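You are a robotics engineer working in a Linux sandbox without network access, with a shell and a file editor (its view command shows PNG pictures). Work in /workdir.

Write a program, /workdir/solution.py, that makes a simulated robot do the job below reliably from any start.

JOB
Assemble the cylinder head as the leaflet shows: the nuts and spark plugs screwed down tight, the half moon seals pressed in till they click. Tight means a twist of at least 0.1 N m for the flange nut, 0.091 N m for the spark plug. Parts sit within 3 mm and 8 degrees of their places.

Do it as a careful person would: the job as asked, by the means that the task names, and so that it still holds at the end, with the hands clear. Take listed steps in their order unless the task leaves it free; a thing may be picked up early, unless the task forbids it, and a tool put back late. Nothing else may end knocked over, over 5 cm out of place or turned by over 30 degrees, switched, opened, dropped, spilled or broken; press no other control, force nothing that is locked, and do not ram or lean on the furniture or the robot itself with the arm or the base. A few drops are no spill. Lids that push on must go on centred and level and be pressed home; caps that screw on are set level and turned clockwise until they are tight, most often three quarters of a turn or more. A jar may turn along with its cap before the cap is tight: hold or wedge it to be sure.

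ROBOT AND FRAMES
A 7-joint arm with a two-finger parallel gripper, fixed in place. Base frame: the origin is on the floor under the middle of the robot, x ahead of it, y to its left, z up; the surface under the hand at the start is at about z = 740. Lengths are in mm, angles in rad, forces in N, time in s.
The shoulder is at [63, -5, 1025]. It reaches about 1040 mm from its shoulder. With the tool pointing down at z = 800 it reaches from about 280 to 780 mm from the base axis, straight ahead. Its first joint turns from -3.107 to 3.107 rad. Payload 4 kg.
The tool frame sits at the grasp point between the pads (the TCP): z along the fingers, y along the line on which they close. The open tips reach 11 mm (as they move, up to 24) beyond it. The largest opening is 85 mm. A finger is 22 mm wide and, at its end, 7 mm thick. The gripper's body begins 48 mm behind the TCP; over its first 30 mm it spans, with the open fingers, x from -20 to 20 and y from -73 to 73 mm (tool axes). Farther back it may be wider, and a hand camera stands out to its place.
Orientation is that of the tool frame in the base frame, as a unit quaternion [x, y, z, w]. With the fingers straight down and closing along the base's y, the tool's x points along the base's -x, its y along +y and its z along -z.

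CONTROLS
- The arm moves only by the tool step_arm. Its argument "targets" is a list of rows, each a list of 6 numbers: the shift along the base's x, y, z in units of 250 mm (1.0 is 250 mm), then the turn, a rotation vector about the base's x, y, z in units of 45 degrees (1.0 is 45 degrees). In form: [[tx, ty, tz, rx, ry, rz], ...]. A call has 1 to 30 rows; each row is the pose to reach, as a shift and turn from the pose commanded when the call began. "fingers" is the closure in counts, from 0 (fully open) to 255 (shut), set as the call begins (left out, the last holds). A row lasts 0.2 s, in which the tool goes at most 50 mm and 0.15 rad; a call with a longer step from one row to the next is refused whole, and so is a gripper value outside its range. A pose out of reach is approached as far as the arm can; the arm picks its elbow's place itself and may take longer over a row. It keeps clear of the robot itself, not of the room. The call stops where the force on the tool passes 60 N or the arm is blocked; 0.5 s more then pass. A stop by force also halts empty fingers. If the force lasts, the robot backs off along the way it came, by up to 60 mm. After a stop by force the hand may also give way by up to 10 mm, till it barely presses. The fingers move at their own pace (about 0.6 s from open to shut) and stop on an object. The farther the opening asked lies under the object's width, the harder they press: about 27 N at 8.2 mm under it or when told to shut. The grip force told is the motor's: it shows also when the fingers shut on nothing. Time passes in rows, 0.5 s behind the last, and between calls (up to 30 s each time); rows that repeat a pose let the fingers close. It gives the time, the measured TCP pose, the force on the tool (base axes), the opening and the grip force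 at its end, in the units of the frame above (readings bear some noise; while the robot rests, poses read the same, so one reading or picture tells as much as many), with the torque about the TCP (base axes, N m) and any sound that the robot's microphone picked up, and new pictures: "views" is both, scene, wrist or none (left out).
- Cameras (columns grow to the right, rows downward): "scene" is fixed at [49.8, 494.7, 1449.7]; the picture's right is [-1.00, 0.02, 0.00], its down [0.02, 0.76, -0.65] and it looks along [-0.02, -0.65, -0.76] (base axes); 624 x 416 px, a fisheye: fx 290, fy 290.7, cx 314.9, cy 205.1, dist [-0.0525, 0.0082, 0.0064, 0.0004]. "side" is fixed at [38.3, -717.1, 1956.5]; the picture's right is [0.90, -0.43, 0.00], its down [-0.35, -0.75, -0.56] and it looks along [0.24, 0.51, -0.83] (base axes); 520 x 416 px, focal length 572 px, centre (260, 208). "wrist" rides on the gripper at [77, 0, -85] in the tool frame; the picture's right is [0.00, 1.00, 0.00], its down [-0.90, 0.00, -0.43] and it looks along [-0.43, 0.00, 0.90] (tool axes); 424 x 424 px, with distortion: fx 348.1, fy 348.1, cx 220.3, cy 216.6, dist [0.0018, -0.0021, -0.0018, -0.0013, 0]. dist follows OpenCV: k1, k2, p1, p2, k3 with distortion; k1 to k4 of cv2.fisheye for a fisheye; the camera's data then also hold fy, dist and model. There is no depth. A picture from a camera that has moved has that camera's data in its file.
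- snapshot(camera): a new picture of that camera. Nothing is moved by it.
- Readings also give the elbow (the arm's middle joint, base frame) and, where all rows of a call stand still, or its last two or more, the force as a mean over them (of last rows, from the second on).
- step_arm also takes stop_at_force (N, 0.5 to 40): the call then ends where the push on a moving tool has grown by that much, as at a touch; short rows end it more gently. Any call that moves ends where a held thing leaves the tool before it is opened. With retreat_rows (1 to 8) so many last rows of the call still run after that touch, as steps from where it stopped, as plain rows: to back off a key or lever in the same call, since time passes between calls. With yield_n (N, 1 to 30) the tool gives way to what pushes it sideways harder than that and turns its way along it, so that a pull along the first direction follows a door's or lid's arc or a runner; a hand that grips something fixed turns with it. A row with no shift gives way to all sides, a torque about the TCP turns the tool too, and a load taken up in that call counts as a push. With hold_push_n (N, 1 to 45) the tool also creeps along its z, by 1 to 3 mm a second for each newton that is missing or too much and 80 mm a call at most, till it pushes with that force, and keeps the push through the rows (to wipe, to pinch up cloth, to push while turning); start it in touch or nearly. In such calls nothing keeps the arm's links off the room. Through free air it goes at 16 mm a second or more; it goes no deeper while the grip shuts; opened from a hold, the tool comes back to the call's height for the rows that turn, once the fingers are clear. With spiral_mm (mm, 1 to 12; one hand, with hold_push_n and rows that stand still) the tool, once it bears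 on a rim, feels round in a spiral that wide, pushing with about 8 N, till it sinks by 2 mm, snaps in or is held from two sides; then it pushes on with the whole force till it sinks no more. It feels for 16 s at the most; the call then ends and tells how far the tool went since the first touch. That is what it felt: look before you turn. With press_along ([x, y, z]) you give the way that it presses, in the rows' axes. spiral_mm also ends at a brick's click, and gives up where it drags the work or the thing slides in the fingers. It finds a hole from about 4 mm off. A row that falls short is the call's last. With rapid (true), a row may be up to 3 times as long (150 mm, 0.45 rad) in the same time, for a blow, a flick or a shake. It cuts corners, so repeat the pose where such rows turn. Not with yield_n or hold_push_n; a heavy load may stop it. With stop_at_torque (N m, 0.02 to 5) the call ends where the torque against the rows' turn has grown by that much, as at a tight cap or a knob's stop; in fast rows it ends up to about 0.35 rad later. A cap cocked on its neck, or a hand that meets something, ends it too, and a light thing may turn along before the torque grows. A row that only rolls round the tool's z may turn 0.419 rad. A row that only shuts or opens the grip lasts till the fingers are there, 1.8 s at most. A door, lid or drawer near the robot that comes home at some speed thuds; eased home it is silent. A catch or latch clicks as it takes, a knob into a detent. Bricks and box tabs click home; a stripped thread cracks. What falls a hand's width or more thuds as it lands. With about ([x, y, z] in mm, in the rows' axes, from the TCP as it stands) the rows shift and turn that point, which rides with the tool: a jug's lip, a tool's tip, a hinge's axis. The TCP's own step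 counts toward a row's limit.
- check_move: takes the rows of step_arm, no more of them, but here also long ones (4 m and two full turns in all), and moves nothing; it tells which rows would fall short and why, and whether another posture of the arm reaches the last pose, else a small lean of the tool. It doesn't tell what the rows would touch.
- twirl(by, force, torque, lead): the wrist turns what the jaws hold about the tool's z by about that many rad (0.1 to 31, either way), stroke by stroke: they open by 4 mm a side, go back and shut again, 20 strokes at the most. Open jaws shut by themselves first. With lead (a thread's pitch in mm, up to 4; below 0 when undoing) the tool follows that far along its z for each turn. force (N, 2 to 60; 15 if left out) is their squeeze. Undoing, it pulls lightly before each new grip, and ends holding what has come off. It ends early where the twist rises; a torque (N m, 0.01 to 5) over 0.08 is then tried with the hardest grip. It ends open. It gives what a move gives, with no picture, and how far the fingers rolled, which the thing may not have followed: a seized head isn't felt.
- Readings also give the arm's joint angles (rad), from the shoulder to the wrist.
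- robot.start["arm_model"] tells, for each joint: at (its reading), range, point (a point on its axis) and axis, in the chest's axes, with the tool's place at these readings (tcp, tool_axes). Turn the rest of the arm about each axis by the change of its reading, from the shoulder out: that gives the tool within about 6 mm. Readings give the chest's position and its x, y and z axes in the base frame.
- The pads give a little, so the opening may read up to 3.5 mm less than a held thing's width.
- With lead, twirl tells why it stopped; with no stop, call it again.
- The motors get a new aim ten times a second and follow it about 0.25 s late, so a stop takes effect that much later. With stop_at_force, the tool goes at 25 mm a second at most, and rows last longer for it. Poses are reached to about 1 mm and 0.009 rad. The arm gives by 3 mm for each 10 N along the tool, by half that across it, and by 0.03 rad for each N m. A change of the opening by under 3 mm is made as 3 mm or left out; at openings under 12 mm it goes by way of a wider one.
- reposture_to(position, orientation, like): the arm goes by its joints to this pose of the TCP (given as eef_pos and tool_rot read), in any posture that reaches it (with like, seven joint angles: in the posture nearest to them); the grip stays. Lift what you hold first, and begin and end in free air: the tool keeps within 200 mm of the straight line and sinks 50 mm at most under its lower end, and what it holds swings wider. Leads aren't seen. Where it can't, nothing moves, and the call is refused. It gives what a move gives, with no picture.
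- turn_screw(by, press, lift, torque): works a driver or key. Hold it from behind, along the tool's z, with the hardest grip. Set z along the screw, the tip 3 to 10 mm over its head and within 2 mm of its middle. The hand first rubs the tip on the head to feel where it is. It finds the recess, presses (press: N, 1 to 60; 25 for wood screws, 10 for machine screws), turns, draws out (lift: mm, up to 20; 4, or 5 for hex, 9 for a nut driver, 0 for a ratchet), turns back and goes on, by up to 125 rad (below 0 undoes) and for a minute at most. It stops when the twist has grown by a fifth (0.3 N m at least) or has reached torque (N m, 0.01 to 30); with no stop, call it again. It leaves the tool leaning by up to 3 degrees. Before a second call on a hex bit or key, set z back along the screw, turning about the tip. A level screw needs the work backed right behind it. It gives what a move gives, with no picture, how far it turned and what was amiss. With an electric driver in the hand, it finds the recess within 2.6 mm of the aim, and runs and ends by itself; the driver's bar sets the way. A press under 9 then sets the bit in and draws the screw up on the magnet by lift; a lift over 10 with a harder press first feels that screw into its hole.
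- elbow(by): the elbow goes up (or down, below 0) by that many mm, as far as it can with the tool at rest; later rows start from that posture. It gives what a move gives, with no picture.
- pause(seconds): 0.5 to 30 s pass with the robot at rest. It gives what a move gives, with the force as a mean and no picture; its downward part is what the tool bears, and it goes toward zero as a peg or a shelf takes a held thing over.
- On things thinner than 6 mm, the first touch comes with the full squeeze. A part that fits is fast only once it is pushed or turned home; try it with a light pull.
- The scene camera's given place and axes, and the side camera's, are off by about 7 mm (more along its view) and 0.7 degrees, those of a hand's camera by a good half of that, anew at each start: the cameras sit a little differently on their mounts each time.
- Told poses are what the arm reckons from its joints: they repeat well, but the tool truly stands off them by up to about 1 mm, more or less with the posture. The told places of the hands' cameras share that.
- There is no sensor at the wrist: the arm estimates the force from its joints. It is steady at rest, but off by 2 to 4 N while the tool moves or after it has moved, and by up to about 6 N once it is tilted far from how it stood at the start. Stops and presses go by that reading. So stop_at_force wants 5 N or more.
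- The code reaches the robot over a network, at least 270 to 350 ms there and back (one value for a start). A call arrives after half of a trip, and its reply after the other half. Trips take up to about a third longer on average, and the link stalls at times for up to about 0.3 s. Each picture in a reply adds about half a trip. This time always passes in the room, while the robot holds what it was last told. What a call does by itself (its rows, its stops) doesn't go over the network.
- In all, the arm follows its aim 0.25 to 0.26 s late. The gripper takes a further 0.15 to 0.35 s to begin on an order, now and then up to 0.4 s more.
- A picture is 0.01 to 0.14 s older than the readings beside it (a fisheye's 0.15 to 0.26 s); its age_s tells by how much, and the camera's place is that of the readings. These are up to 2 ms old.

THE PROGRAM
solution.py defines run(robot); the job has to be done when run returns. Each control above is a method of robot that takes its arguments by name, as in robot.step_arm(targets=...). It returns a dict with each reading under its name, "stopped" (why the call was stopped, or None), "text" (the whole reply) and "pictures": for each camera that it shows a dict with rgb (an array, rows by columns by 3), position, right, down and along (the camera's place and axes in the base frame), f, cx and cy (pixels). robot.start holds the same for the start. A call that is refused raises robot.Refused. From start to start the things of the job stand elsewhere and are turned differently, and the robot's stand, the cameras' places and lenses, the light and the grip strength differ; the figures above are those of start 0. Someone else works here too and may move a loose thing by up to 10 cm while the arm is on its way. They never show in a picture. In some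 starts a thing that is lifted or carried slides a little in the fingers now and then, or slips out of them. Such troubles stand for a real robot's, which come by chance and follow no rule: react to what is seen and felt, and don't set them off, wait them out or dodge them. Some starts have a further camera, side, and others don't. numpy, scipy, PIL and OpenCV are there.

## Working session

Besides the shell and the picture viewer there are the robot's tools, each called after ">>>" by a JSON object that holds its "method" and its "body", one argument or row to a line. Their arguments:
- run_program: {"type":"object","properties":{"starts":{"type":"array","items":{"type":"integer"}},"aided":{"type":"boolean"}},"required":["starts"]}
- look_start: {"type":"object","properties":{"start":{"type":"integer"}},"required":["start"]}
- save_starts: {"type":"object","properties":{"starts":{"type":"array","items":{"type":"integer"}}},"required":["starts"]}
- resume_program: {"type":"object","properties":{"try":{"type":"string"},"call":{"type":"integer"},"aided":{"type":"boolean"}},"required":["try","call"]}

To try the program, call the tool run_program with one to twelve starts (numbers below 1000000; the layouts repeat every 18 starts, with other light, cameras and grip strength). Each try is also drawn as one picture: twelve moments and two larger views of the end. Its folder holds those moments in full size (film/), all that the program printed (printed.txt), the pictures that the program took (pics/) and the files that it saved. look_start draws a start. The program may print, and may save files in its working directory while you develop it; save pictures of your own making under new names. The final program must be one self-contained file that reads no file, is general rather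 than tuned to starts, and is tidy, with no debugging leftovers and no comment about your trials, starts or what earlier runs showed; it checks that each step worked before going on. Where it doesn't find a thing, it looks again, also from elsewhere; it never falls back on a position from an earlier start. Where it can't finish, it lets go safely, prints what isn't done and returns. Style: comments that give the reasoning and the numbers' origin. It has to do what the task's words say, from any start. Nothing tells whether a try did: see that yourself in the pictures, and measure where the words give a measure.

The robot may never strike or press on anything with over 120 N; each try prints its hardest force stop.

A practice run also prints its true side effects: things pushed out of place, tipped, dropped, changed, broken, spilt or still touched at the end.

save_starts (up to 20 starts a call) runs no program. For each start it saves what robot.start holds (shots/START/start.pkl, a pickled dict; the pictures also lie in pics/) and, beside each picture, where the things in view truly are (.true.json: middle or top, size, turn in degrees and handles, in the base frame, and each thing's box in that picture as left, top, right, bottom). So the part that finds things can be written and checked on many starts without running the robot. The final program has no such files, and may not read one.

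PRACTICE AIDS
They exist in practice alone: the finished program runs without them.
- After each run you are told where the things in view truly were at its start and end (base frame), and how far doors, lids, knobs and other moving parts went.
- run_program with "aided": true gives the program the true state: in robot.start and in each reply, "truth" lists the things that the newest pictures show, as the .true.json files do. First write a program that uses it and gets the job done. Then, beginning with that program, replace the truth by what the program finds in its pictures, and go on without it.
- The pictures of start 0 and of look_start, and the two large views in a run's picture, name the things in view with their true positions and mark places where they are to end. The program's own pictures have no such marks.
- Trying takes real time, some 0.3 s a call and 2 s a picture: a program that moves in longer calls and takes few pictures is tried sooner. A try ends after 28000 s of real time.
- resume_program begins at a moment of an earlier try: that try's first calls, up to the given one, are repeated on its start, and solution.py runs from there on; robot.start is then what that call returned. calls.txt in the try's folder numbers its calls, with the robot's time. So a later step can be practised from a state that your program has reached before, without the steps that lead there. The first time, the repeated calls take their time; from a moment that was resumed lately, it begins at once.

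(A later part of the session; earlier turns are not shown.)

>>> {"method": "run_program", "body": {
  "starts": [0,3,5,9,13,14],
  "aided": true
}}

```text
start 0: the program ran to its end; ended at 1884 s after 403 calls; force stops 0; side effects: none; picture: runs/011_start0/film.png
truly, at the start (base frame, mm): cylinder head middle [389.0, 34.0, 803.0], turned 97.0 degrees; bucket tappet middle [406.0, 336.0, 761.0], turned -175.0 degrees; bucket tappet middle [404.0, 292.0, 761.0], turned -95.0 degrees; bucket tappet middle [475.0, 357.0, 761.0], turned -95.0 degrees; bucket tappet middle [451.0, 296.0, 761.0], turned 65.0 degrees; camshaft middle [450.0, -235.0, 781.0], turned 0.0 degrees; cam bearing cap middle [284.0, -329.0, 749.0], turned 0.0 degrees; cam bearing cap middle [532.0, -311.0, 758.0], turned -112.0 degrees; flange nut middle [456.0, -331.0, 754.0], turned -54.0 degrees; flange nut middle [577.0, -358.0, 754.0], turned -117.0 degrees; flange nut middle [374.0, -426.0, 745.0], turned -72.0 degrees; flange nut middle [541.0, -83.0, 745.0], turned 86.0 degrees; spark plug middle [335.0, 369.0, 782.0], turned -95.0 degrees; spark plug middle [329.0, 299.0, 782.0], turned -95.0 degrees; half moon seal middle [524.0, 219.0, 748.0], turned -94.0 degrees; half moon seal middle [581.0, 113.0, 749.0], turned 129.0 degrees
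truly, at the end (base frame, mm): cylinder head middle [389.0, 34.0, 803.0], turned 97.0 degrees; bucket tappet middle [361.0, 78.0, 813.0], turned -128.0 degrees; bucket tappet middle [354.0, 134.0, 813.0], turned -34.0 degrees; bucket tappet middle [377.0, -71.0, 813.0], turned 147.0 degrees; bucket tappet middle [371.0, -15.0, 813.0], turned -61.0 degrees; camshaft middle [365.0, 31.0, 838.0], turned 97.0 degrees; cam bearing cap middle [357.0, 107.0, 847.0], turned 97.0 degrees; cam bearing cap middle [374.0, -44.0, 847.0], turned -83.0 degrees; flange nut middle [382.0, 109.0, 862.0], turned -10.0 degrees; flange nut middle [399.0, -40.0, 862.0], turned -124.0 degrees; flange nut middle [332.0, 103.0, 862.0], turned 54.0 degrees; flange nut middle [349.0, -46.0, 862.0], turned 54.0 degrees; spark plug middle [458.0, -18.0, 827.0], turned -136.0 degrees; spark plug middle [444.0, 101.0, 827.0], turned -136.0 degrees; half moon seal middle [348.0, 181.0, 830.0], turned 96.0 degrees; half moon seal middle [383.0, -119.0, 830.0], turned 97.0 degrees
657s #195 the flange nut is not in the jaws
686s #209 the flange nut is not in the jaws
1884s #403 end

start 3: the program ran to its end; ended at 1213 s after 362 calls; force stops 0; side effects: none; picture: runs/011_start3/film.png
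truly, at the start (base frame, mm): cylinder head middle [410.0, -17.0, 803.0], turned -92.0 degrees; bucket tappet middle [405.0, 330.0, 761.0], turned 56.0 degrees; bucket tappet middle [415.0, 260.0, 761.0], turned -92.0 degrees; bucket tappet middle [481.0, 329.0, 761.0], turned -92.0 degrees; bucket tappet middle [468.0, 286.0, 761.0], turned -102.0 degrees; camshaft middle [450.0, -235.0, 781.0], turned 0.0 degrees; cam bearing cap middle [409.0, -447.0, 749.0], turned 140.0 degrees; cam bearing cap middle [396.0, -332.0, 758.0], turned -99.0 degrees; flange nut middle [495.0, -307.0, 754.0], turned 150.0 degrees; flange nut middle [543.0, 66.0, 745.0], turned -79.0 degrees; flange nut middle [338.0, -370.0, 754.0], turned -40.0 degrees; flange nut middle [533.0, -463.0, 745.0], turned -12.0 degrees; spark plug middle [342.0, 332.0, 782.0], turned -92.0 degrees; spark plug middle [340.0, 262.0, 782.0], turned -92.0 degrees; half moon seal middle [422.0, 199.0, 750.0], turned -178.0 degrees; half moon seal middle [275.0, 236.0, 749.0], turned 38.0 degrees
truly, at the end (base frame, mm): cylinder head middle [410.0, -17.0, 803.0], turned -92.0 degrees; bucket tappet middle [433.0, -65.0, 813.0], turned -81.0 degrees; bucket tappet middle [431.0, -121.0, 813.0], turned 145.0 degrees; bucket tappet middle [437.0, 85.0, 813.0], turned -47.0 degrees; bucket tappet middle [436.0, 29.0, 813.0], turned -47.0 degrees; camshaft middle [434.0, -18.0, 838.0], turned 88.0 degrees; cam bearing cap middle [432.0, -93.0, 847.0], turned 88.0 degrees; cam bearing cap middle [436.0, 57.0, 847.0], turned 88.0 degrees; flange nut middle [556.0, -92.0, 745.0], turned -160.0 degrees; flange nut middle [411.0, 58.0, 862.0], turned -72.0 degrees; flange nut middle [461.0, 56.0, 862.0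], turned 49.0 degrees; flange nut middle [533.0, -463.0, 745.0], turned -12.0 degrees; spark plug middle [342.0, 332.0, 782.0], turned -92.0 degrees; spark plug middle [340.0, 262.0, 782.0], turned -92.0 degrees; half moon seal middle [422.0, 199.0, 750.0], turned -178.0 degrees; half moon seal middle [275.0, 236.0, 749.0], turned 38.0 degrees
891s #208 the hand can't get to the flange nut's place
929s #225 the hand can't get to the flange nut's place
964s #242 the hand can't get to the flange nut's place
998s #258 the hand can't get to the flange nut's place
1033s #275 the hand can't get to the flange nut's place
1068s #292 the hand can't get to the flange nut's place
1101s #307 the hand can't get to the flange nut's place
1135s #324 the hand can't get to the flange nut's place
1170s #341 the hand can't get to the flange nut's place
1202s #356 the hand can't get to the flange nut's place
1211s #361 Not finished: a flange nut could not be fitted
1213s #362 end

start 5: the program ran to its end; ended at 1922 s after 382 calls; force stops 0; side effects: none; picture: runs/011_start5/film.png
truly, at the start (base frame, mm): cylinder head middle [358.0, -60.0, 803.0], turned -97.0 degrees; bucket tappet middle [365.0, 245.0, 761.0], turned -90.0 degrees; bucket tappet middle [370.0, 191.0, 761.0], turned 26.0 degrees; bucket tappet middle [430.0, 245.0, 761.0], turned -90.0 degrees; bucket tappet middle [430.0, 175.0, 761.0], turned -90.0 degrees; camshaft middle [400.0, -335.0, 781.0], turned 0.0 degrees; cam bearing cap middle [290.0, -569.0, 749.0], turned 7.0 degrees; cam bearing cap middle [494.0, -424.0, 758.0], turned -30.0 degrees; flange nut middle [435.0, -431.0, 754.0], turned 78.0 degrees; flange nut middle [512.0, -175.0, 745.0], turned -156.0 degrees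; flange nut middle [553.0, -512.0, 745.0], turned -66.0 degrees; flange nut middle [407.0, -550.0, 745.0], turned -136.0 degrees; spark plug middle [290.0, 245.0, 782.0], turned -90.0 degrees; spark plug middle [290.0, 175.0, 782.0], turned -90.0 degrees; half moon seal middle [216.0, 234.0, 749.0], turned 180.0 degrees; half moon seal middle [570.0, 148.0, 749.0], turned -15.0 degrees
truly, at the end (base frame, mm): cylinder head middle [358.0, -60.0, 803.0], turned -97.0 degrees; bucket tappet middle [376.0, -109.0, 813.0], turned 137.0 degrees; bucket tappet middle [388.0, -16.0, 813.0], turned 77.0 degrees; bucket tappet middle [369.0, -165.0, 813.0], turned 137.0 degrees; bucket tappet middle [395.0, 39.0, 813.0], turned -36.0 degrees; camshaft middle [382.0, -62.0, 838.0], turned 83.0 degrees; cam bearing cap middle [373.0, -137.0, 847.0], turned -97.0 degrees; cam bearing cap middle [391.0, 12.0, 847.0], turned 83.0 degrees; flange nut middle [416.0, 8.0, 862.0], turned 160.0 degrees; flange nut middle [348.0, -134.0, 862.0], turned -137.0 degrees; flange nut middle [397.0, -141.0, 862.0], turned -81.0 degrees; flange nut middle [367.0, 15.0, 862.0], turned -77.0 degrees; spark plug middle [304.0, 7.0, 827.0], turned -151.0 degrees; spark plug middle [289.0, -112.0, 827.0], turned -168.0 degrees; half moon seal middle [363.0, -213.0, 830.0], turned 83.0 degrees; half moon seal middle [401.0, 87.0, 830.0], turned 83.0 degrees
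199s #67 the tappet is not in the jaws
368s #135 the bearing cap is no longer where it was
1922s #382 end

start 9: the program ran to its end; ended at 749 s after 335 calls; force stops 0; side effects: none; picture: runs/011_start9/film.png
truly, at the start (base frame, mm): cylinder head middle [443.0, 21.0, 803.0], turned -88.0 degrees; bucket tappet middle [407.0, 336.0, 761.0], turned 93.0 degrees; bucket tappet middle [417.0, 293.0, 761.0], turned -91.0 degrees; bucket tappet middle [486.0, 348.0, 761.0], turned -102.0 degrees; bucket tappet middle [482.0, 292.0, 761.0], turned -91.0 degrees; camshaft middle [450.0, -235.0, 781.0], turned 0.0 degrees; cam bearing cap middle [307.0, 45.0, 749.0], turned -53.0 degrees; cam bearing cap middle [570.0, -457.0, 749.0], turned -142.0 degrees; flange nut middle [426.0, -311.0, 754.0], turned 111.0 degrees; flange nut middle [356.0, -176.0, 745.0], turned -174.0 degrees; flange nut middle [502.0, -450.0, 745.0], turned -123.0 degrees; flange nut middle [280.0, -259.0, 745.0], turned -137.0 degrees; spark plug middle [343.0, 364.0, 782.0], turned -91.0 degrees; spark plug middle [342.0, 294.0, 782.0], turned -91.0 degrees; half moon seal middle [561.0, 108.0, 749.0], turned -144.0 degrees; half moon seal middle [376.0, 229.0, 749.0], turned 134.0 degrees
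truly, at the end (base frame, mm): cylinder head middle [443.0, 21.0, 803.0], turned -88.0 degrees; bucket tappet middle [463.0, 125.0, 813.0], turned 125.0 degrees; bucket tappet middle [465.0, 69.0, 813.0], turned -45.0 degrees; bucket tappet middle [472.0, -81.0, 813.0], turned 131.0 degrees; bucket tappet middle [469.0, -25.0, 813.0], turned 142.0 degrees; camshaft middle [467.0, 22.0, 838.0], turned 93.0 degrees; cam bearing cap middle [464.0, 97.0, 847.0], turned 93.0 degrees; cam bearing cap middle [470.0, -53.0, 847.0], turned 92.0 degrees; flange nut middle [460.0, 292.0, 754.0], turned -174.0 degrees; flange nut middle [484.0, -333.0, 754.0], turned -129.0 degrees; flange nut middle [502.0, -450.0, 745.0], turned -123.0 degrees; flange nut middle [460.0, 292.0, 765.0], turned -111.0 degrees; spark plug middle [343.0, 364.0, 782.0], turned -91.0 degrees; spark plug middle [342.0, 294.0, 782.0], turned -91.0 degrees; half moon seal middle [561.0, 108.0, 749.0], turned -144.0 degrees; half moon seal middle [376.0, 229.0, 749.0], turned 134.0 degrees
457s #184 the hand can't get to the flange nut's place
492s #201 the hand can't get to the flange nut's place
521s #218 the hand can't get to the flange nut's place
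523s #219 the flange nut is not in the jaws
578s #244 the hand can't get to the flange nut's place
607s #261 the hand can't get to the flange nut's place
621s #268 a flange nut lies where the hand can't get at it
651s #281 the hand can't get to the flange nut's place
682s #296 the hand can't get to the flange nut's place
711s #313 the hand can't get to the flange nut's place
739s #329 the hand can't get to the flange nut's place
747s #334 Not finished: a flange nut could not be fitted
749s #335 end

start 13: the program ran to its end; ended at 1864 s after 407 calls; force stops 0; side effects: none; picture: runs/011_start13/film.png
truly, at the start (base frame, mm): cylinder head middle [437.0, -59.0, 803.0], turned -85.0 degrees; bucket tappet middle [411.0, 291.0, 761.0], turned -95.0 degrees; bucket tappet middle [404.0, 221.0, 761.0], turned -95.0 degrees; bucket tappet middle [454.0, 283.0, 761.0], turned 5.0 degrees; bucket tappet middle [469.0, 215.0, 761.0], turned -95.0 degrees; camshaft middle [450.0, -285.0, 781.0], turned 0.0 degrees; cam bearing cap middle [496.0, -506.0, 749.0], turned 109.0 degrees; cam bearing cap middle [392.0, -369.0, 758.0], turned 93.0 degrees; flange nut middle [450.0, -350.0, 754.0], turned -120.0 degrees; flange nut middle [595.0, -463.0, 745.0], turned 7.0 degrees; flange nut middle [551.0, -351.0, 754.0], turned 6.0 degrees; flange nut middle [280.0, -349.0, 745.0], turned 161.0 degrees; spark plug middle [336.0, 297.0, 782.0], turned -95.0 degrees; spark plug middle [329.0, 228.0, 782.0], turned -95.0 degrees; half moon seal middle [514.0, 141.0, 749.0], turned -157.0 degrees; half moon seal middle [489.0, 351.0, 749.0], turned -160.0 degrees
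truly, at the end (base frame, mm): cylinder head middle [437.0, -59.0, 803.0], turned -85.0 degrees; bucket tappet middle [457.0, -10.0, 813.0], turned 138.0 degrees; bucket tappet middle [469.0, -159.0, 813.0], turned 148.0 degrees; bucket tappet middle [452.0, 46.0, 813.0], turned 66.0 degrees; bucket tappet middle [465.0, -104.0, 813.0], turned 172.0 degrees; camshaft middle [461.0, -57.0, 838.0], turned 95.0 degrees; cam bearing cap middle [467.0, -132.0, 847.0], turned 95.0 degrees; cam bearing cap middle [455.0, 18.0, 847.0], turned 95.0 degrees; flange nut middle [430.0, 16.0, 862.0], turned -127.0 degrees; flange nut middle [492.0, -130.0, 862.0], turned 51.0 degrees; flange nut middle [479.0, 20.0, 862.0], turned -6.0 degrees; flange nut middle [442.0, -134.0, 862.0], turned 173.0 degrees; spark plug middle [380.0, -124.0, 827.0], turned -173.0 degrees; spark plug middle [370.0, -4.0, 827.0], turned -139.0 degrees; half moon seal middle [473.0, -207.0, 830.0], turned 95.0 degrees; half moon seal middle [448.0, 93.0, 830.0], turned 95.0 degrees
157s #48 the tappet is not in the jaws
288s #105 the tappet stopped 3 mm above its seat
1864s #407 end

start 14: the program ran to its end; ended at 1263 s after 428 calls; force stops 0; side effects: none; picture: runs/011_start14/film.png
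truly, at the start (base frame, mm): cylinder head middle [380.0, 401.0, 803.0], turned -34.0 degrees; bucket tappet middle [115.0, 594.0, 761.0], turned -47.0 degrees; bucket tappet middle [156.0, 572.0, 761.0], turned 118.0 degrees; bucket tappet middle [162.0, 639.0, 761.0], turned -47.0 degrees; bucket tappet middle [210.0, 588.0, 761.0], turned -47.0 degrees; camshaft middle [526.0, 210.0, 781.0], turned 45.0 degrees; cam bearing cap middle [361.0, 211.0, 749.0], turned 22.0 degrees; cam bearing cap middle [784.0, 147.0, 749.0], turned 85.0 degrees; flange nut middle [587.0, 178.0, 754.0], turned -45.0 degrees; flange nut middle [706.0, 215.0, 754.0], turned 48.0 degrees; flange nut middle [462.0, 64.0, 749.0], turned 66.0 degrees; flange nut middle [585.0, 98.0, 754.0], turned 170.0 degrees; spark plug middle [60.0, 542.0, 782.0], turned -47.0 degrees; spark plug middle [108.0, 492.0, 782.0], turned -47.0 degrees; half moon seal middle [61.0, 605.0, 758.0], turned -147.0 degrees; half moon seal middle [167.0, 393.0, 749.0], turned 177.0 degrees
truly, at the end (base frame, mm): cylinder head middle [380.0, 401.0, 803.0], turned -34.0 degrees; bucket tappet middle [355.0, 447.0, 813.0], turned -13.0 degrees; bucket tappet middle [433.0, 396.0, 813.0], turned 0.0 degrees; bucket tappet middle [308.0, 478.0, 813.0], turned 25.0 degrees; bucket tappet middle [479.0, 365.0, 813.0], turned -156.0 degrees; camshaft middle [394.0, 421.0, 838.0], turned 146.0 degrees; cam bearing cap middle [456.0, 380.0, 847.0], turned -33.0 degrees; cam bearing cap middle [331.0, 463.0, 847.0], turned -33.0 degrees; flange nut middle [317.0, 442.0, 862.0], turned -16.0 degrees; flange nut middle [533.0, 196.0, 754.0], turned 53.0 degrees; flange nut middle [345.0, 484.0, 862.0], turned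 45.0 degrees; flange nut middle [585.0, 98.0, 754.0], turned 170.0 degrees; spark plug middle [60.0, 542.0, 782.0], turned -47.0 degrees; spark plug middle [108.0, 492.0, 782.0], turned -47.0 degrees; half moon seal middle [62.0, 604.0, 758.0], turned -147.0 degrees; half moon seal middle [167.0, 393.0, 749.0], turned 177.0 degrees
145s #49 the tappet is not in the jaws
487s #197 the jaws did not shut on the flange nut as they should
988s #276 the hand can't get to the flange nut's place
1021s #293 the hand can't get to the flange nut's place
1051s #310 the hand can't get to the flange nut's place
1080s #327 the hand can't get to the flange nut's place
1109s #343 the hand can't get to the flange nut's place
1137s #358 the hand can't get to the flange nut's place
1166s #375 the hand can't get to the flange nut's place
1194s #390 the hand can't get to the flange nut's place
1224s #407 the hand can't get to the flange nut's place
1252s #422 the hand can't get to the flange nut's place
1260s #427 Not finished: a flange nut could not be fitted
1262s #428 end
```

```bash
cd /workdir/runs; grep -h "examine (" 011_start{0,3,5,9,13,14}/log.txt | cut -c1-170 | sed 's/   examine ([0-9.]*s cpu): //' | awk '{printf "%s\n",$0}' | sed 's/  */ /g; s/TRUE //; s/half moon //; s/bearing //; s/flange //; s/spark //' | cut -c1-90
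```

```text
tappet [-0.3 -0.1 0.1 -0.9 -0.2 9.2] d=[ 0.3 -0.9 -0.6] yaw 147.0 tilt 0
tappet [ -0.2 -0.4 -1. -1.3 0.6 -11.9] d=[ 0.9 -0.5 -0.6] yaw -61.0 tilt 0
tappet [ 0.2 -0.7 -1. -1. -0. -7.8] d=[ 1.9 -0.2 -0.7] yaw -128.0 tilt 0
tappet [-0.1 -0.1 -1.1 -0.9 1. 4.5] d=[ 1. 0.1 -0.9] yaw -34.0 tilt 0
camshaft [-0.5 0.1 -0.1 0.1 -0.2 -0.1] d=[ 1.3 -0.7 -0.9] yaw 97.0 tilt 1
cap [-0.3 0. -0. -0.6 -0.1 -0.4] d=[ 0.6 -1.7 -0.6] yaw -83.0 tilt 0
cap [ 0.8 -0.1 -0.3 -0.2 -0.4 -0.1] d=[ 0.9 1.1 -0.6] yaw 97.0 tilt 0
nut [ -0. 0.2 0. 0.5 -1.7 -12.6] d=[ 0.6 -0.4 -0. ] yaw -124.0 tilt 0
nut [-0.1 0. 0.5 -0.5 -1.3 46.4] d=[ 0.5 -0.6 0.1] yaw 54.0 tilt 0
nut [-0.2 0.4 0. 1. -0.7 43.3] d=[ 0.9 0.2 -0.1] yaw -10.0 tilt 0
nut [-0.2 0.1 0.3 0.1 -0.4 47.2] d=[ 0.7 -0.2 -0.1] yaw 54.0 tilt 0
seal [-0.3 0.4 0.1 0.1 -0.2 -0.1] d=[ 0.8 -1.4 0.2] yaw 97.0 tilt 0
seal [-0.5 0. -0.5 0.2 0.7 -0.2] d=[ 0.7 -0.2 -0.1] yaw 96.0 tilt 0
plug [-0.2 0.2 -0.4 -0.2 0.1 37.1] d=[ 1.1 -0.4 -0.3] yaw -136.0 tilt 0
plug [-0.2 0. -0.3 -0.1 0.1 36.3] d=[ 1. -0.2 -0.3] yaw -136.0 tilt 0
tappet [-0.4 0.4 0.2 0.9 1.1 4.1] d=[-0.1 0.4 -1.4] yaw -47.0 tilt 0
tappet [ 0.2 0.3 0.1 0.1 -1.8 -9.4] d=[ 0.5 0.5 -1.6] yaw -47.0 tilt 0
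tappet [-0.1 -0.3 -0.9 -1.4 -0.6 5.6] d=[ 0.1 0.1 -1.5] yaw -81.0 tilt 0
tappet [-0.2 -0.2 -1.6 -1.7 0.4 -2. ] d=[ 0.3 0.4 -1.5] yaw 145.0 tilt 0
camshaft [-0.1 -0. 0.1 -0.1 0.1 -0. ] d=[-0.2 0.4 -1.4] yaw 88.0 tilt 0
cap [ 0.1 -0.4 1.2 -0.7 -4.2 -0.1] d=[-0.3 0.1 -1.3] yaw 88.0 tilt 0
cap [-0.1 0.2 2. -1.2 1.9 0.3] d=[ 0.1 0.5 -1.3] yaw 88.0 tilt 0
nut [ 0.2 -0. 0.5 -0.1 -1. 49.3] d=[-0.7 0.5 -0.8] yaw -72.0 tilt 0
nut [ 0.4 -0.1 0.9 -0. -3. -8.8] d=[-0.4 -0. -0.6] yaw 49.0 tilt 0
tappet [-0.3 0.2 -0.3 1.5 1.8 -5.9] d=[ 0.3 -0.5 -2.5] yaw -36.0 tilt 0
tappet [-0.3 0.1 -0.5 1.3 -2.2 -1.3] d=[ 0. 1. -2.7] yaw 77.0 tilt 0
tappet [-0.1 -0.4 -0.6 -0.7 0.8 0.3] d=[ 0.3 0.3 -2.8] yaw 137.0 tilt 0
tappet [ 0. 0.2 -1.1 1.2 0.3 1.2] d=[ 0.2 0.2 -2.8] yaw 137.0 tilt 0
camshaft [-0.7 0.1 0. 0.1 -0.1 -0. ] d=[ 0.1 1.2 -2.6] yaw 83.0 tilt 1
cap [-0.2 -0.4 0.6 -0.2 0.1 0.1] d=[-0.3 0.6 -2.4] yaw 83.0 tilt 0
cap [-0.2 0.1 0.3 0.2 -1.7 0.1] d=[ 0.6 0.3 -2.8] yaw -97.0 tilt 0
nut [ 0.2 -0.1 0.5 -0.1 -0.1 49.3] d=[ 0.4 0.3 -2. ] yaw -78.0 tilt 0
nut [ 0.3 -0.1 0.6 -0.5 -0.9 -13. ] d=[-0.2 -0.3 -1.9] yaw 159.0 tilt 0
nut [ 0.2 -0.3 -0.1 -0.9 0.8 49. ] d=[ 0.4 0. -2.1] yaw -138.0 tilt 0
nut [ 0.1 -0.3 0.1 -0.9 -0.5 -15.7] d=[-0.2 -0.4 -2. ] yaw -82.0 tilt 0
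seal [ 0.2 -0. 0.7 -0.4 -1. 0.4] d=[ 0.3 0.4 -1.6] yaw 83.0 tilt 0
seal [ 0.5 -0.1 0.6 0.1 0. 0.1] d=[ 0.1 -0.4 -1.5] yaw 83.0 tilt 0
plug [ 0.2 -0.2 -0.7 0. -0.1 35.9] d=[-0.1 -0.4 -2.3] yaw -151.0 tilt 0
plug [ 0.1 -0.3 -0.7 0.1 -0. 20.1] d=[ 0.3 -0.5 -2.2] yaw -168.0 tilt 0
tappet [ 0.2 -0.7 -0.1 -3.3 1.8 19.9] d=[ 0.7 -0.4 -0.5] yaw 125.0 tilt 0
tappet [ 0.2 -0.1 0. -0.7 -1.4 -9.3] d=[ 0.3 0. -0.4] yaw -45.0 tilt 0
tappet [-0.1 -0.7 -0.1 -2.2 0.1 8.4] d=[ 0.1 -0.6 -0.3] yaw 142.0 tilt 0
tappet [-0.6 -0.1 -0.6 0.7 1.6 6.5] d=[ 0.6 -0.3 -0.3] yaw 131.0 tilt 0
camshaft [-0. -0.1 -0.6 -0.1 0.1 -0.1] d=[ 0.1 -0.3 -0.2] yaw 93.0 tilt 0
cap [-0.2 -0.1 1.7 -0.8 -2.8 0.5] d=[ 0.5 -0.3 -0.2] yaw 93.0 tilt 0
cap [-1.2 0. 0.5 0.4 3.7 -0. ] d=[-0.4 -0.5 -0.2] yaw 92.0 tilt 0
tappet [-0.2 0.2 -0.5 -0.1 0.7 -6.5] d=[ 0.6 -0.6 0.2] yaw 66.0 tilt 0
tappet [-0.1 0.1 -0.1 -0.2 1.7 4.3] d=[ 0.6 -0.5 0.2] yaw 138.0 tilt 0
tappet [ 0. 0.7 -0. 1.2 1.4 -6.5] d=[ 0.9 -1.3 0.3] yaw 172.0 tilt 0
tappet [-0.4 -0.1 -0.4 -0.1 -0. 0.7] d=[ 0.1 -0.1 0.3] yaw 148.0 tilt 0
camshaft [ 0.2 -0. -0.1 0.2 -0. 0.1] d=[ 0.7 -1.2 0.2] yaw 95.0 tilt 1
cap [-0.4 -0.1 0. 0.4 -1.3 -0.5] d=[ 1.1 -0.3 0.3] yaw 95.0 tilt 0
cap [ 0.3 0.1 0.5 0.1 -0.9 0.3] d=[ 0.6 -1.3 0.4] yaw 95.0 tilt 0
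nut [ 0.3 -0.2 0. -0.6 -1.8 -12.2] d=[ 0.9 -0.3 0.9] yaw -128.0 tilt 0
nut [ 0.2 -0.2 0.6 -0.6 -2.4 -12.1] d=[ 0.1 -0.3 1.2] yaw -7.0 tilt 0
nut [ 0.4 -0.1 0.4 -1.7 -0.1 47.9] d=[ 0.3 -1.1 1.3] yaw 173.0 tilt 0
nut [ 0.2 -0.2 0.4 -1.5 0.3 45.2] d=[ 0.5 -1.3 1.3] yaw 51.0 tilt 0
seal [ 0.4 -0.1 -0.5 -0.1 0.3 0.1] d=[ 0.6 -1.2 1.3] yaw 95.0 tilt 0
seal [ 0.2 -0.2 0.1 0.3 0.3 -0.2] d=[ 0.1 -0.6 1.4] yaw 95.0 tilt 0
plug [ 0.1 -0.1 -0.3 0.2 -0.1 35.2] d=[ 0.5 -0.5 0.3] yaw -139.0 tilt 0
plug [ 0.1 -0.1 -0.2 -0. -0. 61.3] d=[ 0.6 -0.8 0.7] yaw -173.0 tilt 0
tappet [-0.2 0.1 -0.1 0.2 0.8 -5.4] d=[ 0.3 -0.7 -0.6] yaw 25.0 tilt 0
tappet [ 0.1 -0.1 -0.4 0.3 1.7 -0.2] d=[ 0.2 -0.3 -0.8] yaw -13.0 tilt 0
tappet [ 0.3 0.4 -0.3 0.2 1.7 -7.7] d=[ 0.2 0.3 -0.6] yaw 0.0 tilt 0
tappet [-0.7 -0.2 -1.5 -0.7 0.8 2.6] d=[-1.1 0.6 -0.9] yaw -156.0 tilt 0
camshaft [ 0.5 -0.1 -0.3 -0.1 -0. 0. ] d=[ 0.2 -0.5 -0.7] yaw 146.0 tilt 1
cap [-0.2 -0.2 0.5 0.1 1.5 0.2] d=[-0.4 0.1 -0.6] yaw -33.0 tilt 0
cap [-1.3 0.3 1.2 -0.5 8.5 0.1] d=[-0.4 0. -0.5] yaw -34.0 tilt 0
nut [ 0.5 -0. 0.6 -1.1 -1.6 48.2] d=[-0.4 -0. -0. ] yaw -16.0 tilt 0
nut [ 0.4 -0.4 0.5 -1.3 -1.6 -11.2] d=[-0.2 0.1 0. ] yaw 45.0 tilt 0
```

```bash
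cd /workdir/runs && grep -n -B6 -A22 "!! the tappet is not in the jaws" 011_start5/log.txt | sed 's/  */ /g' | cut -c1-260
```

```text
120-#63 193s settle<pick<fetch 2 [-311.3 10. 24.7] F [-1.4 -0.5 0.3] w 37.5 
121-#64 194s settle<pick<fetch 2 [-311.3 8.5 24.5] F [-1.1 -1.4 0.8] w 37.5 
122-#65 195s settle<pick<fetch 2 [-311.4 9.6 24. ] F [-1.6 -1. 0.9] w 37.5 
123-#66 197s jaws<pick<fetch 1 {'fingers': 207} [-311.3 9.7 23.2] F [-1.8 -0.4 0.8] w 28.0 PIC mean force: [-0.5, 1.81, 0.76]
124- in_hand (0.0s cpu): [-0.6 -0.3 -0.2 -0.1 -0.7 -0. ] m0.67 TRUE d=[ 0.1 0.8 -1.9] yaw -90.0 tilt 0
125-#67 199s pick<fetch 3 [-311. 9.3 52.8] F [ 0.6 -0.9 0.2] w 15.7 stopped in row 3: the held thing left the tool
126:!! the tappet is not in the jaws
127-#68 200s recover 3 [-311.1 9.3 83. ] F [-2.2 -1.2 -0.6] w 15.7 
128-#69 202s go<look<find 3 {'fingers': 0} [-302.9 -45.3 97.3] F [-0.9 -0.6 0. ] w 85.1 PIC
129-#70 207s go<look<find 17 {'fingers': 0} [-311.2 -61.2 97.2] F [-1.1 -0.3 0.5] w 85.1 PIC
130- scan (1.1s cpu): tappet [430.7 243. 763.5 0.3 0.4 0.6] m0.66 TRUE d=[ 0.3 1. -2.5] yaw -92.0 tilt 0
131- review (3.2s cpu): was tappet [364.3 243.7 762.7 -0.3 0.1 3.7] m0.68 TRUE d=[ 0.7 1.3 -1.7] yaw -90.0 tilt 0 
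132- now tappet [364.8 244.1 763. -0. -0. -8.8] m0.69 TRUE d=[ 0.2 0.9 -2. ] yaw -90.0 tilt 0
133- direct (0.0s cpu): (array([ 0. , -0. , 26.9, 180. , 0. , 45. ]), 38)
134-#71 215s go<pick<fetch 20 {'fingers': 141} [-302.8 -55.3 69.9] F [-0.8 -1.2 0.7] w 38.4 PIC
135- fit pick tappet n1 d=[-0.2 0.4 -0.1 -0.2 -0.4 7.5] m0.70 seen88
136-#72 216s settle<pick<fetch 2 [-303.5 -54.8 49.3] F [-0.3 -1.9 0.9] w 38.4 
137-#73 218s settle<pick<fetch 2 [-302.6 -55.3 49.1] F [-1.5 -1.7 0.8] w 38.4 
138-#74 219s settle<pick<fetch 2 [-303.8 -55.1 49.4] F [-0.7 -1.3 0.5] w 38.4 
139-#75 221s pick<fetch 5 {'stop_at_force': 8} [-303.2 -55. 25. ] F [-0.4 -0.2 0.5] w 38.4 
140-#76 222s settle<pick<fetch 2 [-302.9 -54.6 24.3] F [-0.7 -0.8 1.3] w 38.4 
141-#77 223s settle<pick<fetch 2 [-302.9 -54.6 24.3] F [-0.7 -0.7 1.6] w 38.4 
142-#78 225s settle<pick<fetch 2 [-303.4 -55.4 24.5] F [-0.2 -1.6 -0.2] w 38.4 
143-#79 226s jaws<pick<fetch 1 {'fingers': 207} [-303.5 -55.3 23.7] F [-0.7 -1.2 0.8] w 27.7 PIC mean force: [-1.26, 0.62, 0.29]
144- in_hand (0.0s cpu): [-0.1 -0.2 -0. -0.5 0.3 -0. ] m0.74 TRUE d=[ 0.6 0.6 -2. ] yaw -90.0 tilt 0
145-#80 228s pick<fetch 3 [-303.7 -55.5 53.8] F [-0.8 -1. -0.6] w 27.7 
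146-#81 234s go<set_in 27 [ 47.5 0.1 112.7] F [-0.2 -0.9 -0.8] w 27.7 PIC
147- fit set_in cylinder head n1 d=[-0.4 -0.5 -0. -0. 0. 0.1] m0.68 seen223
148- in_hand (0.0s cpu): [-0. -0.3 -0.4 -0.6 -0.3 -0.1] m0.73 TRUE d=[ 0.4 -0.6 -2.3] yaw 137.0 tilt 1
```

```bash
cd /workdir/runs && for s in 0 3 5 9 13 14; do echo "== $s"; grep -h "survey (" 011_start$s/log.txt | cut -c1-120; grep -h "measure_head (" 011_start$s/log.txt | awk 'NR%4==1' | sed 's/  */ /g' | cut -c25-120;  grep -h -E "^#[0-9]+ [0-9]+s (set_in|press|put_down)" 011_start$s/log.txt | sed 's/  */ /g; s/stop_at_force/sf/; s/stopped in row [0-9]*: //' | cut -c1-200 | awk -v s=$s 's==5||s==13'; done
```

```text
== 0
   survey (44.4s cpu): [-1.   0.8 -0.1  0.1  0.4 -0. ] 
: [364.9 32.4 740.6 0. 0. 96.6] TRUE d=[ 0.8 -1.1 -0.1] yaw 97.0 tilt 0
: [364.7 31.6 740.9 0. 0. 96.6] TRUE d=[ 1. -0.4 -0.4] yaw 97.0 tilt 0
: [364.7 31.9 740.4 0. 0. 96.6] TRUE d=[ 0.9 -0.6 0.2] yaw 97.0 tilt 0
: [364.7 31.2 740.8 0. -0. 96.6] TRUE d=[ 0.9 0.1 -0.3] yaw 97.0 tilt 0
== 3
   survey (32.9s cpu): [ 0.3 -3.   0.1  0.3 -0.2  0. ] 
: [434.5 -18.6 741.4 -0.1 -0. -91.4] TRUE d=[-1.1 1. -1. ] yaw -92.0 tilt 0
: [434.1 -18.4 741.4 -0.1 -0.1 -91.4] TRUE d=[-0.7 0.8 -0.9] yaw -92.0 tilt 0
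: [434.3 -18.4 741.2 -0.2 -0. -91.4] TRUE d=[-0.9 0.8 -0.8] yaw -92.0 tilt 0
== 5
   survey (33.9s cpu): [-6.2  2.5  3.7  0.   0.3 -0.8] 
: [381.9 -62.9 742.5 -0. -0. -97.1] TRUE d=[-0.7 -0. -2.1] yaw -97.0 tilt 0
: [381.9 -63.3 742.6 -0. -0.1 -97. ] TRUE d=[-0.6 0.3 -2.1] yaw -97.0 tilt 0
: [382. -63.2 742.5 -0. -0.1 -97.1] TRUE d=[-0.8 0.2 -2. ] yaw -97.0 tilt 0
: [381.3 -62.8 742. -0.1 -0. -97.1] TRUE d=[-0.1 -0.1 -1.6] yaw -97.0 tilt 0
#32 118s set_in 7 {'sf': 6} [-102.6 0.2 75.3] F [ 0.3 -0.9 0.4] w 27.7 the force on the tool changed by as much as was asked
#51 160s set_in 7 {'sf': 6} [-46.3 0.1 75.3] F [-0.9 -0.1 1.5] w 27.7 the force on the tool changed by as much as was asked
#85 240s set_in 6 {'sf': 6} [46.9 -0. 87.5] F [-1.4 -0.9 0.1] w 27.7 the force on the tool changed by as much as was asked
#86 249s set_in 3 {'hold_push_n': 10, 'spiral_mm': 3, 'press_along': [0, 0, -1]} [45.9 -0.5 75.5] F [-1.6 -2.6 0.2] w 27.7 mean force: [-2.78, 2.52, 6.84] the tool went since the first touch: [-0.6, 1
#107 298s set_in 7 {'sf': 6} [102.8 0. 75.6] F [-1. -0.6 2.1] w 27.7 the force on the tool changed by as much as was asked
#128 344s set_in 12 {'sf': 9} [ -0.6 -0.2 109.9] F [-2.1 -2.1 -0.7] w 5.9 
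#157 425s set_in 11 {'sf': 6} [-75.3 0.3 100.8] F [-0.9 -0.6 2.1] w 68.0 the force on the tool changed by as much as was asked
#175 472s set_in 11 {'sf': 6} [ 74.8 0. 101.7] F [-1.4 -0.6 -0.1] w 68.0 the force on the tool changed by as much as was asked
#196 517s set_in 3 {'sf': 6} [-74.6 -24.6 127.2] F [-2. -0.8 1.9] w 12.9 the force on the tool changed by as much as was asked
#219 747s set_in 3 {'sf': 6} [-74.9 25.4 128.8] F [-0.9 0.2 0.5] w 12.9 the force on the tool changed by as much as was asked
#243 993s set_in 3 {'sf': 6} [ 75.5 -25. 128.6] F [-0.3 -1.1 -0.1] w 12.9 the force on the tool changed by as much as was asked
#265 1227s set_in 3 {'sf': 6} [ 75.1 24.4 128.4] F [-0.3 -1.9 0.3] w 12.9 the force on the tool changed by as much as was asked
#287 1468s put_down<fetch 7 {'sf': 7} [361.2 51.2 19.8] F [ 1.4 -0. 4.8] w 14.3 
#304 1507s set_in 8 {'sf': 6} [-150.8 0.1 89.3] F [ 0.5 -1.8 0.9] w 14.8 the force on the tool changed by as much as was asked
#305 1509s set_in 3 {'sf': 15} [-150.9 0.2 89.1] F [ 1. -3.6 10.6] w 14.8 
#309 1519s press 17 {'sf': 32} [-151. 0.7 96. ] F [ 0.1 -7.3 27.2] w 0.0 heard: snap
#310 1520s press 4 [-150.5 -0.7 133.1] F [ 0.1 -2. -1.2] w 0.0 
#327 1563s set_in 8 {'sf': 6} [150.9 -1. 90.4] F [-0.7 -1.5 0.8] w 14.8 the force on the tool changed by as much as was asked
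#328 1564s set_in 3 {'sf': 15} [151. -0.9 90.2] F [-2.4 -7.5 11.3] w 14.8 
#332 1573s press 16 {'sf': 32} [151.6 0.2 95.6] F [-1.9 -6.1 24.8] w 0.0 heard: snap
#333 1575s press 4 [150.7 -0.2 133.9] F [-1.2 -1.1 -0.9] w 0.0 
#352 1619s set_in 5 {'sf': 6} [-59.8 -85.8 89.8] F [-1.6 -1.8 0.9] w 10.4 the force on the tool changed by as much as was asked
#375 1784s set_in 5 {'sf': 6} [ 59.9 -86.3 97. ] F [-0.6 -0.7 -0.6] w 10.4 the force on the tool changed by as much as was asked
#376 1791s set_in 3 {'hold_push_n': 10, 'spiral_mm': 3, 'press_along': [0, 0, -1]} [ 60.2 -86.7 89.9] F [-1.4 -1.6 -0.1] w 10.4 mean force: [-2.96, 1.45, 4.91] the tool went since the first touch: [-0
== 9
   survey (31.6s cpu): [-4.1  1.7  0.4  0.2  0.4  0.2] 
: [467. 22.4 740.4 -0.1 0. -87.3] TRUE d=[-0.6 -0.2 0. ] yaw -88.0 tilt 0
: [466.7 22.3 740.2 -0.1 0. -87.4] TRUE d=[-0.4 -0.2 0.3] yaw -88.0 tilt 0
== 13
   survey (35.5s cpu): [ 4.9  1.9  0.1  0.1 -0.2  0.2] 
: [460. -56.2 739.7 -0.1 0. -85.2] TRUE d=[ 0.3 -0.8 0.8] yaw -85.0 tilt 0
: [460.1 -55.8 739.8 -0.1 0. -85.2] TRUE d=[ 0.2 -1.2 0.7] yaw -85.0 tilt 0
: [460. -56.4 739.2 -0.1 0.1 -85.2] TRUE d=[ 0.3 -0.6 1.2] yaw -85.0 tilt 0
: [460.1 -55.8 739.5 -0.2 0.1 -85.2] TRUE d=[ 0.2 -1.2 0.9] yaw -85.0 tilt 0
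#33 123s set_in 7 {'sf': 6} [-102.1 0.1 75.5] F [ 2.9 -5.3 0.8] w 27.7 the force on the tool changed by as much as was asked
#64 195s set_in 6 {'sf': 6} [-47. 0.3 75.3] F [ 0.1 -1.7 3.6] w 28.1 
#83 238s set_in 7 {'sf': 6} [47.8 0.3 76.1] F [ 0.2 -0.8 1.8] w 27.7 the force on the tool changed by as much as was asked
#104 286s set_in 7 {'sf': 6} [103.3 0.3 79.6] F [ 1. -0.8 1.7] w 27.7 the force on the tool changed by as much as was asked
#105 288s set_in 4 [103.5 -0.4 113.6] F [ 1.1 -1.3 -0.7] w 27.7 
#108 297s put_down<recover 7 {'sf': 7} [-277.8 -0.9 29.2] F [ 2. -3.1 0.7] w 27.7 the force on the tool changed by as much as was asked
#127 336s set_in 7 {'sf': 6} [102.9 -0. 75. ] F [ 0.3 -1.3 1.7] w 27.7 the force on the tool changed by as much as was asked
#146 379s set_in 12 {'sf': 9} [ 0.3 -0.4 109.8] F [-0.3 -3.4 -1.9] w 6.1 
#167 428s set_in 11 {'sf': 6} [-74.9 0. 101.8] F [ 0.5 -1.4 0.9] w 68.0 the force on the tool changed by as much as was asked
#187 474s set_in 11 {'sf': 6} [ 74.9 0.4 101.1] F [-1.3 -2.7 4.2] w 68.0 
#205 518s set_in 3 {'sf': 6} [-74.4 -25.1 127.6] F [ 1.3 -1. 1.3] w 13.3 the force on the tool changed by as much as was asked
#227 740s set_in 3 {'sf': 6} [-74.8 25.2 127.6] F [ 0.4 -1.8 2.3] w 12.9 the force on the tool changed by as much as was asked
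#251 959s set_in 3 {'sf': 6} [ 75.1 -24.5 128.3] F [ 2.1 -1.5 0.6] w 12.9 the force on the tool changed by as much as was asked
#275 1180s set_in 3 {'sf': 6} [ 75.1 24.8 128.5] F [ 1.4 -1.7 1.6] w 13.3 the force on the tool changed by as much as was asked
#296 1400s put_down<fetch 7 {'sf': 7} [-279.1 3. 18.8] F [ 1.3 -1.7 1.3] w 33.4 
#315 1436s set_in 8 {'sf': 6} [-150.6 0.5 87.6] F [ 2. -2.6 3.7] w 14.8 
#316 1437s set_in 2 {'sf': 15} [-150.7 0.4 87.5] F [ 3.3 -3.6 9.6] w 15.2 
#320 1446s press 16 {'sf': 32} [-150.7 0. 98.2] F [ 3.5 -9.8 28.6] w 0.0 heard: snap
#321 1447s press 3 [-151.7 -0. 130.5] F [ 1.5 -1.4 0.4] w 0.0 
#335 1490s put_down<fetch 7 {'sf': 7} [-280.6 5.8 22.1] F [ 0.8 -0.9 1.6] w 33.4 
#354 1526s set_in 9 {'sf': 6} [151.1 0.4 88.1] F [ 0.1 -1.9 1.2] w 15.2 the force on the tool changed by as much as was asked
#355 1528s set_in 2 {'sf': 15} [150.7 0.3 87.9] F [-0.1 -2.1 4.8] w 15.2 
#359 1537s press 17 {'sf': 32} [151.4 0.4 98.6] F [-3.6 -7.6 26. ] w 0.0 heard: snap
#360 1538s press 3 [151.3 0. 130.3] F [-1.3 -2.1 -1.2] w 0.0 
#379 1579s set_in 5 {'sf': 6} [-59.4 -86.6 89.7] F [ 2.5 -3.2 -0.8] w 10.3 the force on the tool changed by as much as was asked
#401 1738s set_in 5 {'sf': 6} [ 60.3 -85.6 90.3] F [ 0.3 -3.4 1.4] w 10.3 the force on the tool changed by as much as was asked
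== 14
   survey (27.3s cpu): [-0.9 -0.6  0.1 -0.2 -0.1  0.1] 
: [393.7 421.6 740.6 -0. -0. -33.5] TRUE d=[-0.7 -1.1 -0.1] yaw -34.0 tilt 0
: [393.8 421.3 740.7 -0.1 -0. -33.6] TRUE d=[-0.8 -0.8 -0.2] yaw -34.0 tilt 0
: [393.9 421.5 740.6 -0.1 -0. -33.5] TRUE d=[-0.9 -1. -0.1] yaw -34.0 tilt 0
```

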